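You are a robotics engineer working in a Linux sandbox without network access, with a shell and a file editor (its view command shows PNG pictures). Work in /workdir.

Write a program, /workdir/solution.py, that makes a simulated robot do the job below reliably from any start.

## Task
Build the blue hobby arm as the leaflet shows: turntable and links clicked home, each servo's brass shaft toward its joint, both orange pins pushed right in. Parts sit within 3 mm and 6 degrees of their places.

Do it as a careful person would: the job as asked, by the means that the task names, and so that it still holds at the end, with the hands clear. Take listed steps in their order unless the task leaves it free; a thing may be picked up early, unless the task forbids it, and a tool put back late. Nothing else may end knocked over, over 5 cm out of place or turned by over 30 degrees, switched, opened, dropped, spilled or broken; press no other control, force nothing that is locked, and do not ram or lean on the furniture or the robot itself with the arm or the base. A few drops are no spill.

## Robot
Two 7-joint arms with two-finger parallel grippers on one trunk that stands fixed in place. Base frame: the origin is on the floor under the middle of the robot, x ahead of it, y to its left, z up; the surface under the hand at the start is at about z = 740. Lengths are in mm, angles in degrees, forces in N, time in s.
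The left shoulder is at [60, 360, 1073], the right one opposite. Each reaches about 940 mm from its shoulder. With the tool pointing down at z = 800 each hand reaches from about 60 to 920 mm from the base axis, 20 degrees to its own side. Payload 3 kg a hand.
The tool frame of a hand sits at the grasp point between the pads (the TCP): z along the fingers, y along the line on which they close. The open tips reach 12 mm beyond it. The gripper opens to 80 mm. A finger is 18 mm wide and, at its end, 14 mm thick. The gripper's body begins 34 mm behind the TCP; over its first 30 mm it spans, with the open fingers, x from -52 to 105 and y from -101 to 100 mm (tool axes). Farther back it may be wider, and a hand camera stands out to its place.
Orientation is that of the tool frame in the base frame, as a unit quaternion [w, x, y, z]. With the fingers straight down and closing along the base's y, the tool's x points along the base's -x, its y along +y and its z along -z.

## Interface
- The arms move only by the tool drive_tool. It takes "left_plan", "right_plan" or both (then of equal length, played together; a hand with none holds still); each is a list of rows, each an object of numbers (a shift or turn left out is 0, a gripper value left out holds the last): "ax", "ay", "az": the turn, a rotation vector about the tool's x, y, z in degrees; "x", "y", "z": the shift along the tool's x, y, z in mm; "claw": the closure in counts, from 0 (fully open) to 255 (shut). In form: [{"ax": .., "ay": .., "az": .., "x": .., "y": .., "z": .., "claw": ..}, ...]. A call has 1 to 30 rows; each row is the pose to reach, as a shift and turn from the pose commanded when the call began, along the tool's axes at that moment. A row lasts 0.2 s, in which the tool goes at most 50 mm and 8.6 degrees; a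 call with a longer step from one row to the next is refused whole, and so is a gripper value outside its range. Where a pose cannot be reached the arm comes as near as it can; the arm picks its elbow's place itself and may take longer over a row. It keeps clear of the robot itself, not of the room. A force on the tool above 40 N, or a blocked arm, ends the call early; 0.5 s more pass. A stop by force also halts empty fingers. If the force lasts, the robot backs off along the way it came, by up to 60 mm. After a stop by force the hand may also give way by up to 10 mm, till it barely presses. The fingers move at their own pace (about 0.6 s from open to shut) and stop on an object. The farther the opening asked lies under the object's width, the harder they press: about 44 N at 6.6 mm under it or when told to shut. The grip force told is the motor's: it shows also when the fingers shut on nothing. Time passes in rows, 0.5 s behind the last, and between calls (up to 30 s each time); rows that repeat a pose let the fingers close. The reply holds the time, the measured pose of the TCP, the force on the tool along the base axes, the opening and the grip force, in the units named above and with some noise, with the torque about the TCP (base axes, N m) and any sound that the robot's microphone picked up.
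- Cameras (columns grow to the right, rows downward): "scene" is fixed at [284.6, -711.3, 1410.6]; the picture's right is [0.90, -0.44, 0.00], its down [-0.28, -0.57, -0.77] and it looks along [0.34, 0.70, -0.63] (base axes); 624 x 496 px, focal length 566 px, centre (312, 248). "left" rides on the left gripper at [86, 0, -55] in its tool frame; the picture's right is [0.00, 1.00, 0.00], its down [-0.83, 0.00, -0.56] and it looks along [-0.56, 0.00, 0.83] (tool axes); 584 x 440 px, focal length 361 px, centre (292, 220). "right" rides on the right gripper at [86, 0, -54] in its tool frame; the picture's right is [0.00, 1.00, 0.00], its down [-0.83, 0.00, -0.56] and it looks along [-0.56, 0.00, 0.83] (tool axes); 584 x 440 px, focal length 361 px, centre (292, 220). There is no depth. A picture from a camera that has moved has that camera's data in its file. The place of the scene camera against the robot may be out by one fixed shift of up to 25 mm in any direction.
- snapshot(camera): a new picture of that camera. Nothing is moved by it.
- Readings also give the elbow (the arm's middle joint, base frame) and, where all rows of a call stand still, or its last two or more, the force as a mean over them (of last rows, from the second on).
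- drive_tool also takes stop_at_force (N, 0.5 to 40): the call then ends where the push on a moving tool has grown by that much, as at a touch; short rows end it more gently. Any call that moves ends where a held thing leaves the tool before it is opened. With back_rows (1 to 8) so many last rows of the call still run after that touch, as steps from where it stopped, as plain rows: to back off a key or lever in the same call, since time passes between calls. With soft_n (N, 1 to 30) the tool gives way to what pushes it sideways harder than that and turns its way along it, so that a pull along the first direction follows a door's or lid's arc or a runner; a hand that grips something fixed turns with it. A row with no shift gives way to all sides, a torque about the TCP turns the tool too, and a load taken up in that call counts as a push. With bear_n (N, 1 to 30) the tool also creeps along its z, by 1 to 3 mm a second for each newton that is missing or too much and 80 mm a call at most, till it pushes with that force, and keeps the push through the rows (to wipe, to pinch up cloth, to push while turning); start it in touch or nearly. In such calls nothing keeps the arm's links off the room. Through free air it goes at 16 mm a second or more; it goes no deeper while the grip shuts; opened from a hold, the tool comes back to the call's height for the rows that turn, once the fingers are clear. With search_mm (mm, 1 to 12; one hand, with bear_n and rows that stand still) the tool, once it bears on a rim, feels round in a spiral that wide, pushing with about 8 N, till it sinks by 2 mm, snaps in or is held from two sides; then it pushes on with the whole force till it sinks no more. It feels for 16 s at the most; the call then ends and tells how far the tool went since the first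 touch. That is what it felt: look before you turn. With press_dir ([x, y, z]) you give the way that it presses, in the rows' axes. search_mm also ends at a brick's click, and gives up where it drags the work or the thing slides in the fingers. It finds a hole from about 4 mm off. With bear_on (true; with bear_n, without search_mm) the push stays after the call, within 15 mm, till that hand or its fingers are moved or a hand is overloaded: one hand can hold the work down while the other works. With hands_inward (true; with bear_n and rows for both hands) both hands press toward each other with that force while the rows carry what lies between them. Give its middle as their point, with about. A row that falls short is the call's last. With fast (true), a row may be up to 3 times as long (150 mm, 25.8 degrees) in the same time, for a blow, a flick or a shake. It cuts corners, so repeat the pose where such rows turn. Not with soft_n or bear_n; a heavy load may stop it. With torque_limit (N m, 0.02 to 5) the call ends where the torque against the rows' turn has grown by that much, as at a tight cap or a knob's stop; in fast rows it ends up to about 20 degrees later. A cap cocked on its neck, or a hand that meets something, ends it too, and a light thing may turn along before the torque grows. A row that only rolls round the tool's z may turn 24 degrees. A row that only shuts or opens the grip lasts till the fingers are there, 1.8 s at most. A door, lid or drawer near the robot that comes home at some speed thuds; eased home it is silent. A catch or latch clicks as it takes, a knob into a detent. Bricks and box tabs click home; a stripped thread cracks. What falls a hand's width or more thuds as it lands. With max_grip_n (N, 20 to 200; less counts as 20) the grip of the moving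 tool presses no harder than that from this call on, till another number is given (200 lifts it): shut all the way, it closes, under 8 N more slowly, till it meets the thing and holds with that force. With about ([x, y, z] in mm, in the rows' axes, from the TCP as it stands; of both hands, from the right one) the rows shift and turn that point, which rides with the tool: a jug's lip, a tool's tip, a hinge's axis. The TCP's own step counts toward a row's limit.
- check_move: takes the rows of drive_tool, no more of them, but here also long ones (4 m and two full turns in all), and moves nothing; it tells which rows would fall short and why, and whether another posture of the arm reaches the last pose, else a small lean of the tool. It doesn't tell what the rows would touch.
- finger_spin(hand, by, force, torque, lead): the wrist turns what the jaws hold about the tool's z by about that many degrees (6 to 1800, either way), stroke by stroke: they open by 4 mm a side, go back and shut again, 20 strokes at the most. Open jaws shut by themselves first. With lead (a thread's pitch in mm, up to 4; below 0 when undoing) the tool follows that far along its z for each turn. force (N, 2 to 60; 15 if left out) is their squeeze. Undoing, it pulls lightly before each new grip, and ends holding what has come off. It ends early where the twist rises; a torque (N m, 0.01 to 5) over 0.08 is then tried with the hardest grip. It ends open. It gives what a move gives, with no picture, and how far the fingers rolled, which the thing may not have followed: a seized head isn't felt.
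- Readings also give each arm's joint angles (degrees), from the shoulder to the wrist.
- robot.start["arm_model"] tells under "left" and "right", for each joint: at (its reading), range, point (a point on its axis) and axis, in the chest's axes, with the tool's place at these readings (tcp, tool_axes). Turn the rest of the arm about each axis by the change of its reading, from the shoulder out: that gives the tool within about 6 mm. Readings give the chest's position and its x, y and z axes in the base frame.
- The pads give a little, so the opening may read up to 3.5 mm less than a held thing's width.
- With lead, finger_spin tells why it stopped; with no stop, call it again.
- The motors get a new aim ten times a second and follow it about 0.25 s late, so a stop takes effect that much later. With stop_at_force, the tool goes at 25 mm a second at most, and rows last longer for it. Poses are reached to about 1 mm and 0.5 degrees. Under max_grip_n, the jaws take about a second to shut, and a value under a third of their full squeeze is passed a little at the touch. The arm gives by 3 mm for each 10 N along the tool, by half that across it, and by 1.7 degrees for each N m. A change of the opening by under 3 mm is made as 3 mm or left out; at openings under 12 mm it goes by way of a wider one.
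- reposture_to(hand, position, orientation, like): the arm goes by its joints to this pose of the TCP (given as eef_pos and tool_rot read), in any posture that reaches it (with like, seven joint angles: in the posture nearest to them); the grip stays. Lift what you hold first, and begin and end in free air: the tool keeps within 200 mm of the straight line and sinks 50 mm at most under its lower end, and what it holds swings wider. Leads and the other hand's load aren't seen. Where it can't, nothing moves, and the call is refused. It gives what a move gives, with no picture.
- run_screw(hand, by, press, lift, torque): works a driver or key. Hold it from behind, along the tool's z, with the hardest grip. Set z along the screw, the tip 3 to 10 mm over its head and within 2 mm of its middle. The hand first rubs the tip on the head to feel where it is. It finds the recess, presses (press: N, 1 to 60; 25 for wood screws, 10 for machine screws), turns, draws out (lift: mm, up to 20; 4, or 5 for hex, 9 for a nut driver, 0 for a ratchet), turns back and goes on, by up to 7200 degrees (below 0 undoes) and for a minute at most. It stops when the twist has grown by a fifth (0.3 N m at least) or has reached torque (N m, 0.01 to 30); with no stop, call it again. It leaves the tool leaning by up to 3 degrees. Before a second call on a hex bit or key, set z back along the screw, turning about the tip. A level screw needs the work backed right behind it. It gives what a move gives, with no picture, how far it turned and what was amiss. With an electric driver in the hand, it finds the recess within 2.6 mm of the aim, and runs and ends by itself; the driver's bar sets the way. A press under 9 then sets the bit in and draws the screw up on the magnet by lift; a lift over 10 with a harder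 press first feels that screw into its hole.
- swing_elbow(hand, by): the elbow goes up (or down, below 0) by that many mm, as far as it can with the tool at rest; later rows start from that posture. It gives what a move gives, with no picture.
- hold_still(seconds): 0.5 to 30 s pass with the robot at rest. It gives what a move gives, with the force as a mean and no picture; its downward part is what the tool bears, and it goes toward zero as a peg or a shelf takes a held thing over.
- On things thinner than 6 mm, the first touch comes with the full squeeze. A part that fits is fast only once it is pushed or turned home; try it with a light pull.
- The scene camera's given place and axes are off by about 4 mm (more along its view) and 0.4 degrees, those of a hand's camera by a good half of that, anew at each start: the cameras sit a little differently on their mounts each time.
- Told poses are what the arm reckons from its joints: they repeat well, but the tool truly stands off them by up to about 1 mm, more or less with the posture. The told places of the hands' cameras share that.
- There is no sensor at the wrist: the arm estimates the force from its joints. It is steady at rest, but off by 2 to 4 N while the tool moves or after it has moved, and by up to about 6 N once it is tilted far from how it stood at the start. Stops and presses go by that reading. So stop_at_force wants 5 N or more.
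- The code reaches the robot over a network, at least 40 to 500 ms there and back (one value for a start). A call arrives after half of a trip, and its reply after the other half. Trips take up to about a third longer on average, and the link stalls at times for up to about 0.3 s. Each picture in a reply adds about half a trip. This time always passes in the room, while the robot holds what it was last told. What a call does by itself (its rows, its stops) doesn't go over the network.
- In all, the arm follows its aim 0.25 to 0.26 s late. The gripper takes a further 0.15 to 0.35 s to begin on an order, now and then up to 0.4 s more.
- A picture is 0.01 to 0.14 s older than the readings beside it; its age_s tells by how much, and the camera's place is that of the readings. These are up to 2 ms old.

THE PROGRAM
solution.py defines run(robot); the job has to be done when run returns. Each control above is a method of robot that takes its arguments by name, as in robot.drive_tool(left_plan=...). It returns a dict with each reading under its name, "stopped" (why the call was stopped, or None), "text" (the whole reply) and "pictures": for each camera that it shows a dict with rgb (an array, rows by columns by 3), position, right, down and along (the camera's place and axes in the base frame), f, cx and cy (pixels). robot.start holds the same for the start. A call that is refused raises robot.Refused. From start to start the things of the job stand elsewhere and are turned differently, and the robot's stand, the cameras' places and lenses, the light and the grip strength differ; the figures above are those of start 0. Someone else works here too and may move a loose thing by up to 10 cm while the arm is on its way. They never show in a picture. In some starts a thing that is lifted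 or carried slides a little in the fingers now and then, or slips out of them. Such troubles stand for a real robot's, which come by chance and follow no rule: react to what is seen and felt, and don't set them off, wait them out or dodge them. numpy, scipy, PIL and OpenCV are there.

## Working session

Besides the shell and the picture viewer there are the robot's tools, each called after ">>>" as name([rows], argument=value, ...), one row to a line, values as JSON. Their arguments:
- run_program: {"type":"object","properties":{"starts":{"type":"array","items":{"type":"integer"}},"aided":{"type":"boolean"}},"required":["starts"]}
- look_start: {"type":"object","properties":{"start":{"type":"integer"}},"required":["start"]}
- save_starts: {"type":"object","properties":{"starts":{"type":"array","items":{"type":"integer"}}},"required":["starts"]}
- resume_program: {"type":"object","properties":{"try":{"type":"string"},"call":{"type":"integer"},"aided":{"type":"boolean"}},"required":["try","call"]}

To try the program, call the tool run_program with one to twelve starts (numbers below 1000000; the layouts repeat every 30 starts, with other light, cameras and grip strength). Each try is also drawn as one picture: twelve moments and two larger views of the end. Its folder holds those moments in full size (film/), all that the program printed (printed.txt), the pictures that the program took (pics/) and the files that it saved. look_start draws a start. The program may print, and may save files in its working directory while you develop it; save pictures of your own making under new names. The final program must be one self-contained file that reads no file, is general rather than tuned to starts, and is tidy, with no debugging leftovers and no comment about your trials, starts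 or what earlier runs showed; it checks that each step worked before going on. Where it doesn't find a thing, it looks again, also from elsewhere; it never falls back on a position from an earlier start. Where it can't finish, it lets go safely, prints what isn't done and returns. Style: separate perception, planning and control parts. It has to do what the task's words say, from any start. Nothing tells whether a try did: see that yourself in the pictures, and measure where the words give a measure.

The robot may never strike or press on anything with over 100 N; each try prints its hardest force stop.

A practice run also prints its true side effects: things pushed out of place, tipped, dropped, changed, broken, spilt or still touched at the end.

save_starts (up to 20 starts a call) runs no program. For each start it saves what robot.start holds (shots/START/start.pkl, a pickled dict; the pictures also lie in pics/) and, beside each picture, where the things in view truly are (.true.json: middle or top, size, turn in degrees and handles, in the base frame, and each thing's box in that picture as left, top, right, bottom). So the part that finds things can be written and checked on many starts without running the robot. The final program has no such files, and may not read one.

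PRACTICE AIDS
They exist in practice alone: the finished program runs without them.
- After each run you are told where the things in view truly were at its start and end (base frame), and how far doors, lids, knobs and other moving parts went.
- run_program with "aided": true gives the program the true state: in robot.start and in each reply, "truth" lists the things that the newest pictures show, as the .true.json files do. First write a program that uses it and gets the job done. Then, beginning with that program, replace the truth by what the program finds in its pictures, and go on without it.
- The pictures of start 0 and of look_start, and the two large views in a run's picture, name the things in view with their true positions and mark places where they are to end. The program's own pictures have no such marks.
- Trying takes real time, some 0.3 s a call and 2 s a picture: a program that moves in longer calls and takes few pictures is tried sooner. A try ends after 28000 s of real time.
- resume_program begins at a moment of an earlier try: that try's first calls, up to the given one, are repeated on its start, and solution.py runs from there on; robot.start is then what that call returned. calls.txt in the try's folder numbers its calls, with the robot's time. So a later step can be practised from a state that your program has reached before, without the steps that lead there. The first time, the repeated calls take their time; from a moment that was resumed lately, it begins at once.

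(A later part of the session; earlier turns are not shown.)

```bash
cd /workdir && ls && wc -l src/*.py dev/*.py && cat dev/mk.sh && cat src/j_build.py
```

```text
__pycache__
dev
m.png
m2.png
m3.png
m_scene.png
pics
runs
shots
solution.py
src
start0
    15 src/a_head.py
   292 src/b_geometry.py
   305 src/c_kit.py
   178 src/d_view.py
   125 src/e_fit.py
   264 src/f_search.py
   110 src/ff_scene.py
   242 src/g_arm.py
   299 src/h_plan.py
    86 src/i_machine.py
   427 src/j_build.py
    52 dev/collect.py
     9 dev/common.py
    22 dev/f_base.py
    19 dev/f_fore.py
    22 dev/f_palm.py
    24 dev/f_small.py
    27 dev/f_turn.py
    25 dev/f_upper.py
   134 dev/fitdims.py
   110 dev/hooks.py
    44 dev/lib0.py
   150 dev/lib1.py
    24 dev/ortho.py
    27 dev/p1.py
    17 dev/p2.py
    12 dev/p3.py
    12 dev/p4.py
    12 dev/p5.py
    29 dev/q1.py
    26 dev/q2.py
    13 dev/q3.py
    22 dev/sheet.py
     5 dev/ssheet.py
    15 dev/t1.py
    14 dev/t2.py
    25 dev/t3.py
     8 dev/t4.py
    11 dev/t5.py
    21 dev/t6.py
    37 dev/t7.py
    22 dev/t8.py
    19 dev/t9.py
    16 dev/top.py
  3368 total
#!/bin/bash
# usage: mk.sh [python lines appended]
cd /workdir; cat src/*.py dev/hooks.py > solution.py; for l in "$@"; do echo "$l" >> solution.py; done; python3 -m py_compile solution.py && wc -l solution.py


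# Camera places (x, y, heading, dip) high over the table: the first in the robot's frame, the others from the base.
FIRST_LOOKS = {"right": [(340, -240, 0, 56), (400, -300, 40, 56)], "left": [(340, -40, 0, 56), (400, 300, -40, 56)]}
SURVEY = {"right": [(-130, -215, 0, 62), (-120, -480, 0, 56), (-60, -330, -45, 56), (-150, -535, 90, 56), (70, -495, 90, 56),
                    (100, -175, 135, 56), (30, -275, 180, 64), (-70, -75, -90, 60)],
          "left": [(-330, 225, -45, 56), (-110, 105, 0, 62), (-110, 385, -90, 56), (70, 285, -90, 56), (50, 45, 180, 64),
                   (-10, -75, 90, 60)]}
SURVEY_HEIGHT = TABLE + 370
BASE_LOOKS = [(0, 56, 260), (60, 50, 280), (140, 65, 240), (-70, 56, 260)]


def unseen_space(far):
    """What the arms keep out of till they have seen the table: all that is low, and the leaflet's side."""
    solids = box((0, 1300), 2000, (TABLE, TABLE + 135), OTHER) + box((far, 1300), 2000, (TABLE, TABLE + 265), OTHER)
    return Space([(Shape(solids), np.eye(4))])


class Worker:
    """Moves the arms about the scene, looks at it and handles its parts."""

    def __init__(self, robot):
        self.machine = Machine(robot)
        self.planner = Planner(self.machine.arms)
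        self.scene, self.unseen = None, unseen_space(800)
        self.holder = self.load = self.width = None
        self.last_seen = {}

    def space(self, *without):
        return self.unseen or Space(self.scene.bodies(*without), self.scene.clutter)

    def held_bodies(self):
        return [(self.load.kind.shape, self.machine.tool(self.holder) @ self.load.pose)] if self.load else []

    def mover(self, hand):
        machine, idle = self.machine, other(hand)
        space = self.space().beside(machine.arms[idle], machine.joints(idle), machine.opening(idle))
        return Mover(machine.arms[hand], space.plus(*self.held_bodies()) if self.holder == idle else space,
                     machine.joints(hand), machine.opening(hand), self.load if self.holder == hand else None)

    def travel(self, hand, tool, joints):
        self.machine.travel(self.mover(hand), tool, joints)

    def try_travel(self, hand, tool):
        """Goes to a pose in any posture; returns whether it could."""
        mover = self.mover(hand)
        (joints,), (cost,) = mover.postures(tool[None])
        if not np.isfinite(cost) or mover.room(tool[None])[0] < 5 or mover.path(joints) is None:
            return False
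        self.travel(hand, tool, joints)
        return True

    def park(self, hand):
        aside = pose(DOWNWARD, (330, 580 * SIDE[hand], 1130))
        if np.linalg.norm((self.machine.tool(hand) - aside)[:3, 3]) > 20 and not self.try_travel(hand, aside):
            raise Trouble(f"the {hand} arm cannot get out of the way")

    def view(self, hand):
        machine, idle = self.machine, other(hand)
        screen = hand_shape(round(machine.opening(idle))), machine.tool(idle)
        return View(machine.picture(hand), machine.rigs[hand], machine.opening(hand), [screen])

    def views_from(self, hand, looks):
        """Views from those of some camera places (eye, heading, dip) that the hand can get to."""
        self.park(other(hand))
        mount = self.machine.rigs[hand].mount
        return [self.view(hand) for look in looks if self.try_travel(hand, look_pose(mount, *look))]

    def high_views(self, hand, origin, places):
        return self.views_from(hand, [((origin[0] + x, origin[1] + y, SURVEY_HEIGHT), heading, dip)
                                      for x, y, heading, dip in places])

    def learn_colours(self, views):
        for rig in self.machine.rigs.values():
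            rig.wood = wood_colour([view.rgb for view in views if view.rig is rig])

    def survey(self):
        """Finds the base, calibrates the cameras on it, and finds all else on the table."""
        views, base = [], None
        for places in zip(*FIRST_LOOKS.values()):
            if not base:
                for hand, place in zip(FIRST_LOOKS, places):
                    views += self.high_views(hand, (0, 0), [place])
                self.learn_colours(views)
                base = find_base(views)
        if not base:
            raise Trouble("the base is nowhere to be seen")
        self.unseen = unseen_space(base.centre[0] + 180)
        for hand in HANDS:
            views += self.high_views(hand, base.centre, SURVEY[hand])
            aims = [(-SIDE[hand] * heading, dip, far) for heading, dip, far in BASE_LOOKS]
            views += self.views_from(hand, [(base.centre - far * (turn(Z, heading) @ turn(Y, dip))[:3, 0], heading, dip)
                                            for heading, dip, far in aims])
        self.scene = Scene(base, views)
        for kind in self.scene.missing():
            self.scene.search(kind, views)
        self.scene.map_clutter(views)
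        self.unseen = None
        return views

    def look_at(self, hand, mover, points, distance, unlike=()):
        """Takes a hand to where its camera sees some points well; returns whether it could."""
        for tool, joints in self.planner.lookouts(mover, self.machine.rigs[hand].mount, points, distance, unlike)[:6]:
            if self.mover(hand).path(joints) is not None:
                self.travel(hand, tool, joints)
                return True
        return False

    def close_views(self, points, count, distance, unlike=()):
        """So many views of some points from different sides, by the nearer hand or else by the other."""
        views, nearer = [], HANDS[int(points[:, 1].mean() < 0)]
        for hand in (nearer, other(nearer)):
            while len(views) < count:
                self.park(other(hand))
                if not self.look_at(hand, self.mover(hand), points, distance, [*unlike, *(view.eye for view in views)]):
                    break
                views.append(self.view(hand))
        return views

    def watch(self, hand, joints, tools, points):
        """Has the other hand look at some points from the side, clear of this hand at some poses near a posture."""
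        mover, arm = self.mover(other(hand)), self.machine.arms[hand]
        for posture in arm.solve(np.array(tools), joints, ease=False, margin=3)[0]:
            mover.space = mover.space.beside(arm, posture, self.machine.opening(hand) + 14)
        eye = (self.machine.tool(hand) @ self.machine.rigs[hand].mount)[:3, 3]
        return self.look_at(other(hand), mover, points, 170, [eye])

    def find(self, kind, near):
        """Looks for a thing that is not where it was: first round that place, then everywhere."""
        around = lifted(circle(70, 12) + near[:2], TABLE + 10)
        views = self.close_views(around, 3, 300)
        if self.scene.search(kind, views, near[:2] + np.array([[-170], [170]])):
            return
        for hand in HANDS:
            views += self.high_views(hand, self.scene.base.centre, SURVEY[hand])
        if not self.scene.search(kind, views):
            raise Trouble(f"the {kind.name} is nowhere to be seen")

    def lose(self, thing, why):
        self.scene.things.remove(thing)
        self.last_seen[thing.kind] = thing.centre
        raise Trouble(f"the {thing.kind.name} {why}")

    def inspect(self, thing):
        """Takes a close look at a loose thing, and returns the views."""
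        views = self.close_views(thing.probes, 1, 110 + 1.2 * thing.kind.shape.radius)
        if not self.scene.review(thing, views):
            self.lose(thing, "is not where it was")
        return views

    def check_load(self):
        if self.load and not self.width - 4.5 < self.machine.opening(self.holder) < self.width + 4:
            kind, self.last_seen[self.load.kind] = self.load.kind, self.held_centre
            self.holder = self.load = None
            raise Trouble(f"the {kind.name} slipped out")

    def grasp(self, thing, pick, views):
        """Picks a thing up."""
        machine, hand, planned = self.machine, pick.arm.hand, thing.pose
        self.park(other(hand))
        machine.set_opening(hand, pick.opening)
        self.travel(hand, slid(pick.tool, pick.retreat), pick.joints)
        above, view = machine.tool(hand), self.view(hand)
        match = self.scene.review(thing, views + [view])
        if not match or not match.fits(view):
            self.lose(thing, "is not where it was")
        change = inverse(planned) @ pick.tool
        if self.space().hand_room((thing.pose @ change)[None], pick.opening)[0] < -0.6 or thing.kind.apart(planned, thing.pose) > 6:
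            raise Trouble(f"the {thing.kind.name} lies otherwise than it seemed")
        goal = match.as_seen(view) @ change
        machine.glide(hand, slid(goal, pick.retreat * 0.6))
        if machine.feel(hand, goal) < 2.5:
            machine.set_opening(hand, 0)
            if pick.grip.width - 4.5 < machine.opening(hand) < pick.grip.width + 2:
                self.scene.things.remove(thing)
                self.take(hand, thing.kind, pick.grip)
                machine.feel(hand, slid(machine.tool(hand), pick.lift), 15, 0)
                return self.check_load()
            machine.set_opening(hand, pick.opening)
        machine.glide(hand, above)
        raise Trouble(f"the jaws missed the {thing.kind.name}")

    def take(self, hand, kind, grip):
        self.holder, self.load, self.width = hand, Thing(kind, inverse(grip.tool)), grip.width

    @property
    def held_centre(self):
        return apply(self.machine.tool(self.holder), self.load.centre)

    @property
    def grip(self):
        return Grip(inverse(self.load.pose), self.width)

    def release(self, access):
        """Lets go of the load, draws the hand back, and returns the part as a thing of the scene."""
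        machine, hand = self.machine, self.holder
        thing = Thing(self.load.kind, machine.tool(hand) @ self.load.pose)
        machine.set_opening(hand, access.opening)
        self.scene.things.append(thing)
        self.holder = self.load = None
        machine.feel(hand, slid(machine.tool(hand), access.retreat), 12, 4)
        return thing

    def lay_down(self):
        """Lays the load on a bare spot."""
        machine, hand = self.machine, self.holder
        laying = best_of(self.planner.layings(self.space(), self.load.kind, [self.grip], [hand], self.scene.base))
        if not laying:
            raise Trouble(f"there is no place for the {self.load.kind.name}")
        self.park(other(hand))
        self.travel(hand, slid(laying.tool, 0.6 * laying.lift), laying.joints)
        self.check_load()
        machine.feel(hand, laying.tool, 5)
        self.release(laying)

    def hand_over(self, handover):
        """Passes the load to the other hand."""
        machine, giver, taker, grip = self.machine, self.holder, other(self.holder), handover.taker.grip
        self.park(taker)
        self.travel(giver, handover.where @ self.grip.tool, handover.postures[0])
        self.check_load()
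        machine.set_opening(taker, grip.opening(Handover.SPARE))
        back = shift(-Access.RETREAT * Z)
        self.travel(taker, handover.where @ grip.tool @ back, handover.postures[1])
        views, planned = [self.view(giver), self.view(taker)], self.load.pose
        match = self.scene.in_jaws(self.load, views, ARM_WOBBLE)
        if not match.is_sound or self.load.kind.apart(planned, self.load.pose) > 4:
            raise Trouble(f"the {self.load.kind.name} has slid")
        goal = match.as_seen(views[1]) @ grip.tool
        machine.glide(taker, goal @ shift(-0.6 * Access.RETREAT * Z))
        if machine.feel(taker, goal) < 2.5:
            machine.set_opening(taker, 0)
            if grip.width - 4.5 < machine.opening(taker) < grip.width + 2:
                machine.set_opening(giver, self.grip.opening(Handover.SPARE))
                self.take(taker, self.load.kind, grip)
                machine.feel(giver, machine.tool(giver) @ back, 12, 4)
                return self.check_load()
            machine.set_opening(taker, grip.opening(Handover.SPARE))
        machine.glide(taker, goal @ back)
        raise Trouble(f"the other hand missed the {self.load.kind.name}")


class Builder(Worker):
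    """Goes through the leaflet's steps."""

    def joint_points(self, step, part):
        """Points on a part and on its parent near the place where they meet."""
        points = np.vstack([part.probes, self.scene.parent(step).probes])
        return points[np.argsort(np.linalg.norm(points - self.scene.seat(step)[:3, 3], axis=1))[:len(points) * 2 // 3]]

    def line_up(self, step, fitting, hands):
        """Brings the load straight before its seat, by sight; returns the tool's pose at which it is in."""
        machine, hand, parent = self.machine, self.holder, self.scene.parent(step)
        on_parent, way = inverse(parent.pose) @ fitting.thing.pose, -unit(fitting.lift)
        for _ in range(4):
            views, planned = [self.view(eye) for eye in hands], self.load.pose
            self.scene.anchor(parent, views, self.held_bodies())
            match = self.scene.in_jaws(self.load, views, NO_WOBBLE)
            if not match.is_sound or self.load.kind.apart(planned, self.load.pose) > 4:
                raise Trouble(f"the {step.kind.name} has slid")
            place = parent.pose @ on_parent
            goal = machine.tool(hand) @ inverse(views[0].tool) @ place @ inverse(self.load.pose)
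            _, aside, angle = misplacement(step, place, match.pose)
            if aside < 2 and angle < 2:
                break
            machine.glide(hand, slid(goal, fitting.lift), 4)
        for before in (8, 12):
            machine.glide(hand, slid(goal, fitting.lift + before * way), 2)
        self.check_load()
        return goal

    def fit(self, step, fitting):
        """Puts the load into its seat, and returns it as a thing of the scene."""
        machine, hand, way = self.machine, self.holder, -unit(fitting.lift)
        self.park(other(hand))
        self.travel(hand, slid(fitting.tool, fitting.lift), fitting.joints)
        self.check_load()
        points = self.joint_points(step, Thing(step.kind, slid(fitting.thing.pose, fitting.lift)))
        watched = self.watch(hand, fitting.joints, [fitting.tool, slid(fitting.tool, fitting.retreat)], points)
        hands = [hand, other(hand)][:1 + watched]
        goal = self.line_up(step, fitting, hands)
        machine.feel(hand, slid(goal, 1.0 * way), 9, 30)
        if not step.shortfall:
            machine.bear(hand, way, 20)
        short = (goal - machine.tool(hand))[:3, 3] @ way
        if short > 3:
            machine.glide(hand, slid(goal, fitting.lift), 5)
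            raise Trouble(f"the {step.kind.name} does not go in")
        return self.release(fitting), hands

    def measure(self, step, part, views):
        """How far a part that was put in stands out of its seat, or None if it isn't in it."""
        self.scene.anchor(self.scene.parent(step), views, [])
        match = Match(part.kind, part.pose, views, self.scene.bodies(part), slack=spreads(2, 3), wobble=NO_WOBBLE)
        if not match.is_sound:
            return None
        part.pose = match.pose
        out, aside, angle = misplacement(step, self.scene.seat(step), part.pose)
        return out if aside < 2.5 and angle < 5 else None

    def press(self, step, part):
        """Pushes a part home with the fingertips."""
        machine, seat = self.machine, self.scene.seat(step)
        way, plan = seat[:3, :3] @ step.way, self.planner.press(self.space(part), step, part, seat)
        if not plan:
            raise Trouble(f"the {step.kind.name} cannot be pressed")
        arm, tool, joints = plan
        self.park(other(arm.hand))
        machine.set_opening(arm.hand, 0)
        self.travel(arm.hand, slid(tool, -30 * way), joints)
        machine.feel(arm.hand, tool, 6, 6)
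        machine.bear(arm.hand, way, 25, 12)
        machine.glide(arm.hand, slid(tool, -30 * way), 6)

    def finish(self, step, part, hands):
        """Checks a part that was put in, and presses it home."""
        views = [self.view(hand) for hand in hands]
        for _ in range(3):
            out = self.measure(step, part, views)
            if out is None:
                break
            if out < 1.0:
                self.scene.built.append(part)
                return
            self.press(step, part)
            views = self.close_views(self.joint_points(step, part), 2, 170)
        raise Trouble(f"the {step.kind.name} is not home")

    def meeting_spot(self):
        return np.array([self.scene.base.centre[0] - 220, 0, TABLE + 150])

    def deliver(self, step):
        """Puts the load in, or else passes it to the other hand, or else lays it down."""
        space, seat, planner = self.space(), self.scene.seat(step), self.planner
        fitting = best_of(planner.fittings(space, step, seat, [self.grip], [self.holder]))
        if fitting:
            return self.finish(step, *self.fit(step, fitting))
        holding = Access(self.machine.arms[self.holder], space, self.load, self.grip, Z, None, 0)
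        holding.extra = 0
        takers = planner.fittings(space, step, seat, grips_of(step.kind), [other(self.holder)])
        handover = best_of(handovers([holding], takers, self.meeting_spot()))
        return self.hand_over(handover) if handover else self.lay_down()

    def best_pick(self, space, step, seat, picks):
        """The pick that leads to a fitting at the least cost, by itself or through a handover, and that cost."""
        direct = self.planner.direct(space, step, seat, picks)
        options = [(direct.chosen[0], direct.cost + direct.extra)] if direct else []
        if picks and (not direct or options[0][1] > 6):
            takers = self.planner.fittings(space, step, seat, grips_of(step.kind))
            handover = best_of(handovers(picks, takers, self.meeting_spot()))
            options += [(handover.giver, handover.cost + handover.extra + 1)] if handover else []
        return min(options, key=lambda option: option[1], default=(None, np.inf))

    def set_aside(self, thing):
        views, space = self.inspect(thing), self.space(thing)
        picks = varied(self.planner.picks(space, thing), 30)
        grips = [pick.grip for pick in picks]
        plan = best_of(pairings(picks, self.planner.layings(space, thing.kind, grips, HANDS, self.scene.base)))
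        if not plan:
            raise Trouble(f"the {thing.kind.name} cannot be picked up")
        self.grasp(thing, plan.chosen[0], views)
        self.lay_down()

    def fetch(self, step):
        """Picks up the part for a step."""
        seat = self.scene.seat(step)
        thing = min(self.scene.loose(step.kind), key=lambda thing: np.linalg.norm(thing.centre - seat[:3, 3]))
        views, space = self.inspect(thing), self.space(thing)
        pick = self.best_pick(space, step, seat, self.planner.picks(space, thing))[0]
        return self.grasp(thing, pick, views) if pick else self.set_aside(thing)

    def crowded(self):
        """The loose parts that lie on the base, or will be hard to get at once the arm stands beside them."""
        base, standing, found = self.scene.base, {BASE: self.scene.base.pose}, []
        bodies, left = [], self.scene.loose()
        for step in STEPS:
            seat = standing[step.kind] = standing[step.parent] @ step.seat
            for thing in [thing for thing in left if thing.kind is step.kind and thing not in found]:
                distance = np.linalg.norm((thing.probes - base.centre)[:, :2], axis=1).min()
                now = Space([t.body for t in self.scene.things if t is not thing and (t in left or not t.kind.sites)],
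                            self.scene.clutter)
                then = now.plus(*bodies)
                if distance < 50 or distance < 190 and bodies and self.hindered(step, seat, thing, now, then):
                    found.append(thing)
            left.remove(next(thing for thing in left if thing.kind is step.kind))
            bodies.append((step.kind.shape, seat))
        return found

    def hindered(self, step, seat, thing, now, then):
        costs = []
        for space in (now, then):
            picks = self.planner.picks(space, thing)
            plan = self.planner.direct(then, step, seat, picks) or best_of(picks)
            costs.append(plan.cost + plan.extra + 5 * isinstance(plan, Access) if plan else np.inf)
        return costs[1] > costs[0] + 1

    def keep_trying(self, is_done, action, tries=12):
        for _ in range(tries):
            try:
                self.check_load()
                for kind in list(self.last_seen):
                    self.find(kind, self.last_seen[kind])
                    del self.last_seen[kind]
                if is_done():
                    return
                action()
            except Trouble as trouble:
                print(f"Trying again: {trouble}.")
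        raise Trouble("it did not work")

    def build(self):
        self.survey()
        self.assemble()

    def assemble(self):
        for thing in self.crowded() if len(self.scene.built) == 1 else ():
            self.keep_trying(lambda: thing not in self.scene.things and not self.load,
                             lambda: self.lay_down() if self.load else self.set_aside(thing))
        for number, step in enumerate(STEPS, 1):
            self.keep_trying(lambda: len(self.scene.built) > number,
                             lambda: self.deliver(step) if self.load else self.fetch(step))
        for hand in HANDS:
            self.park(hand)


def run(robot):
    Builder(robot).build()
```

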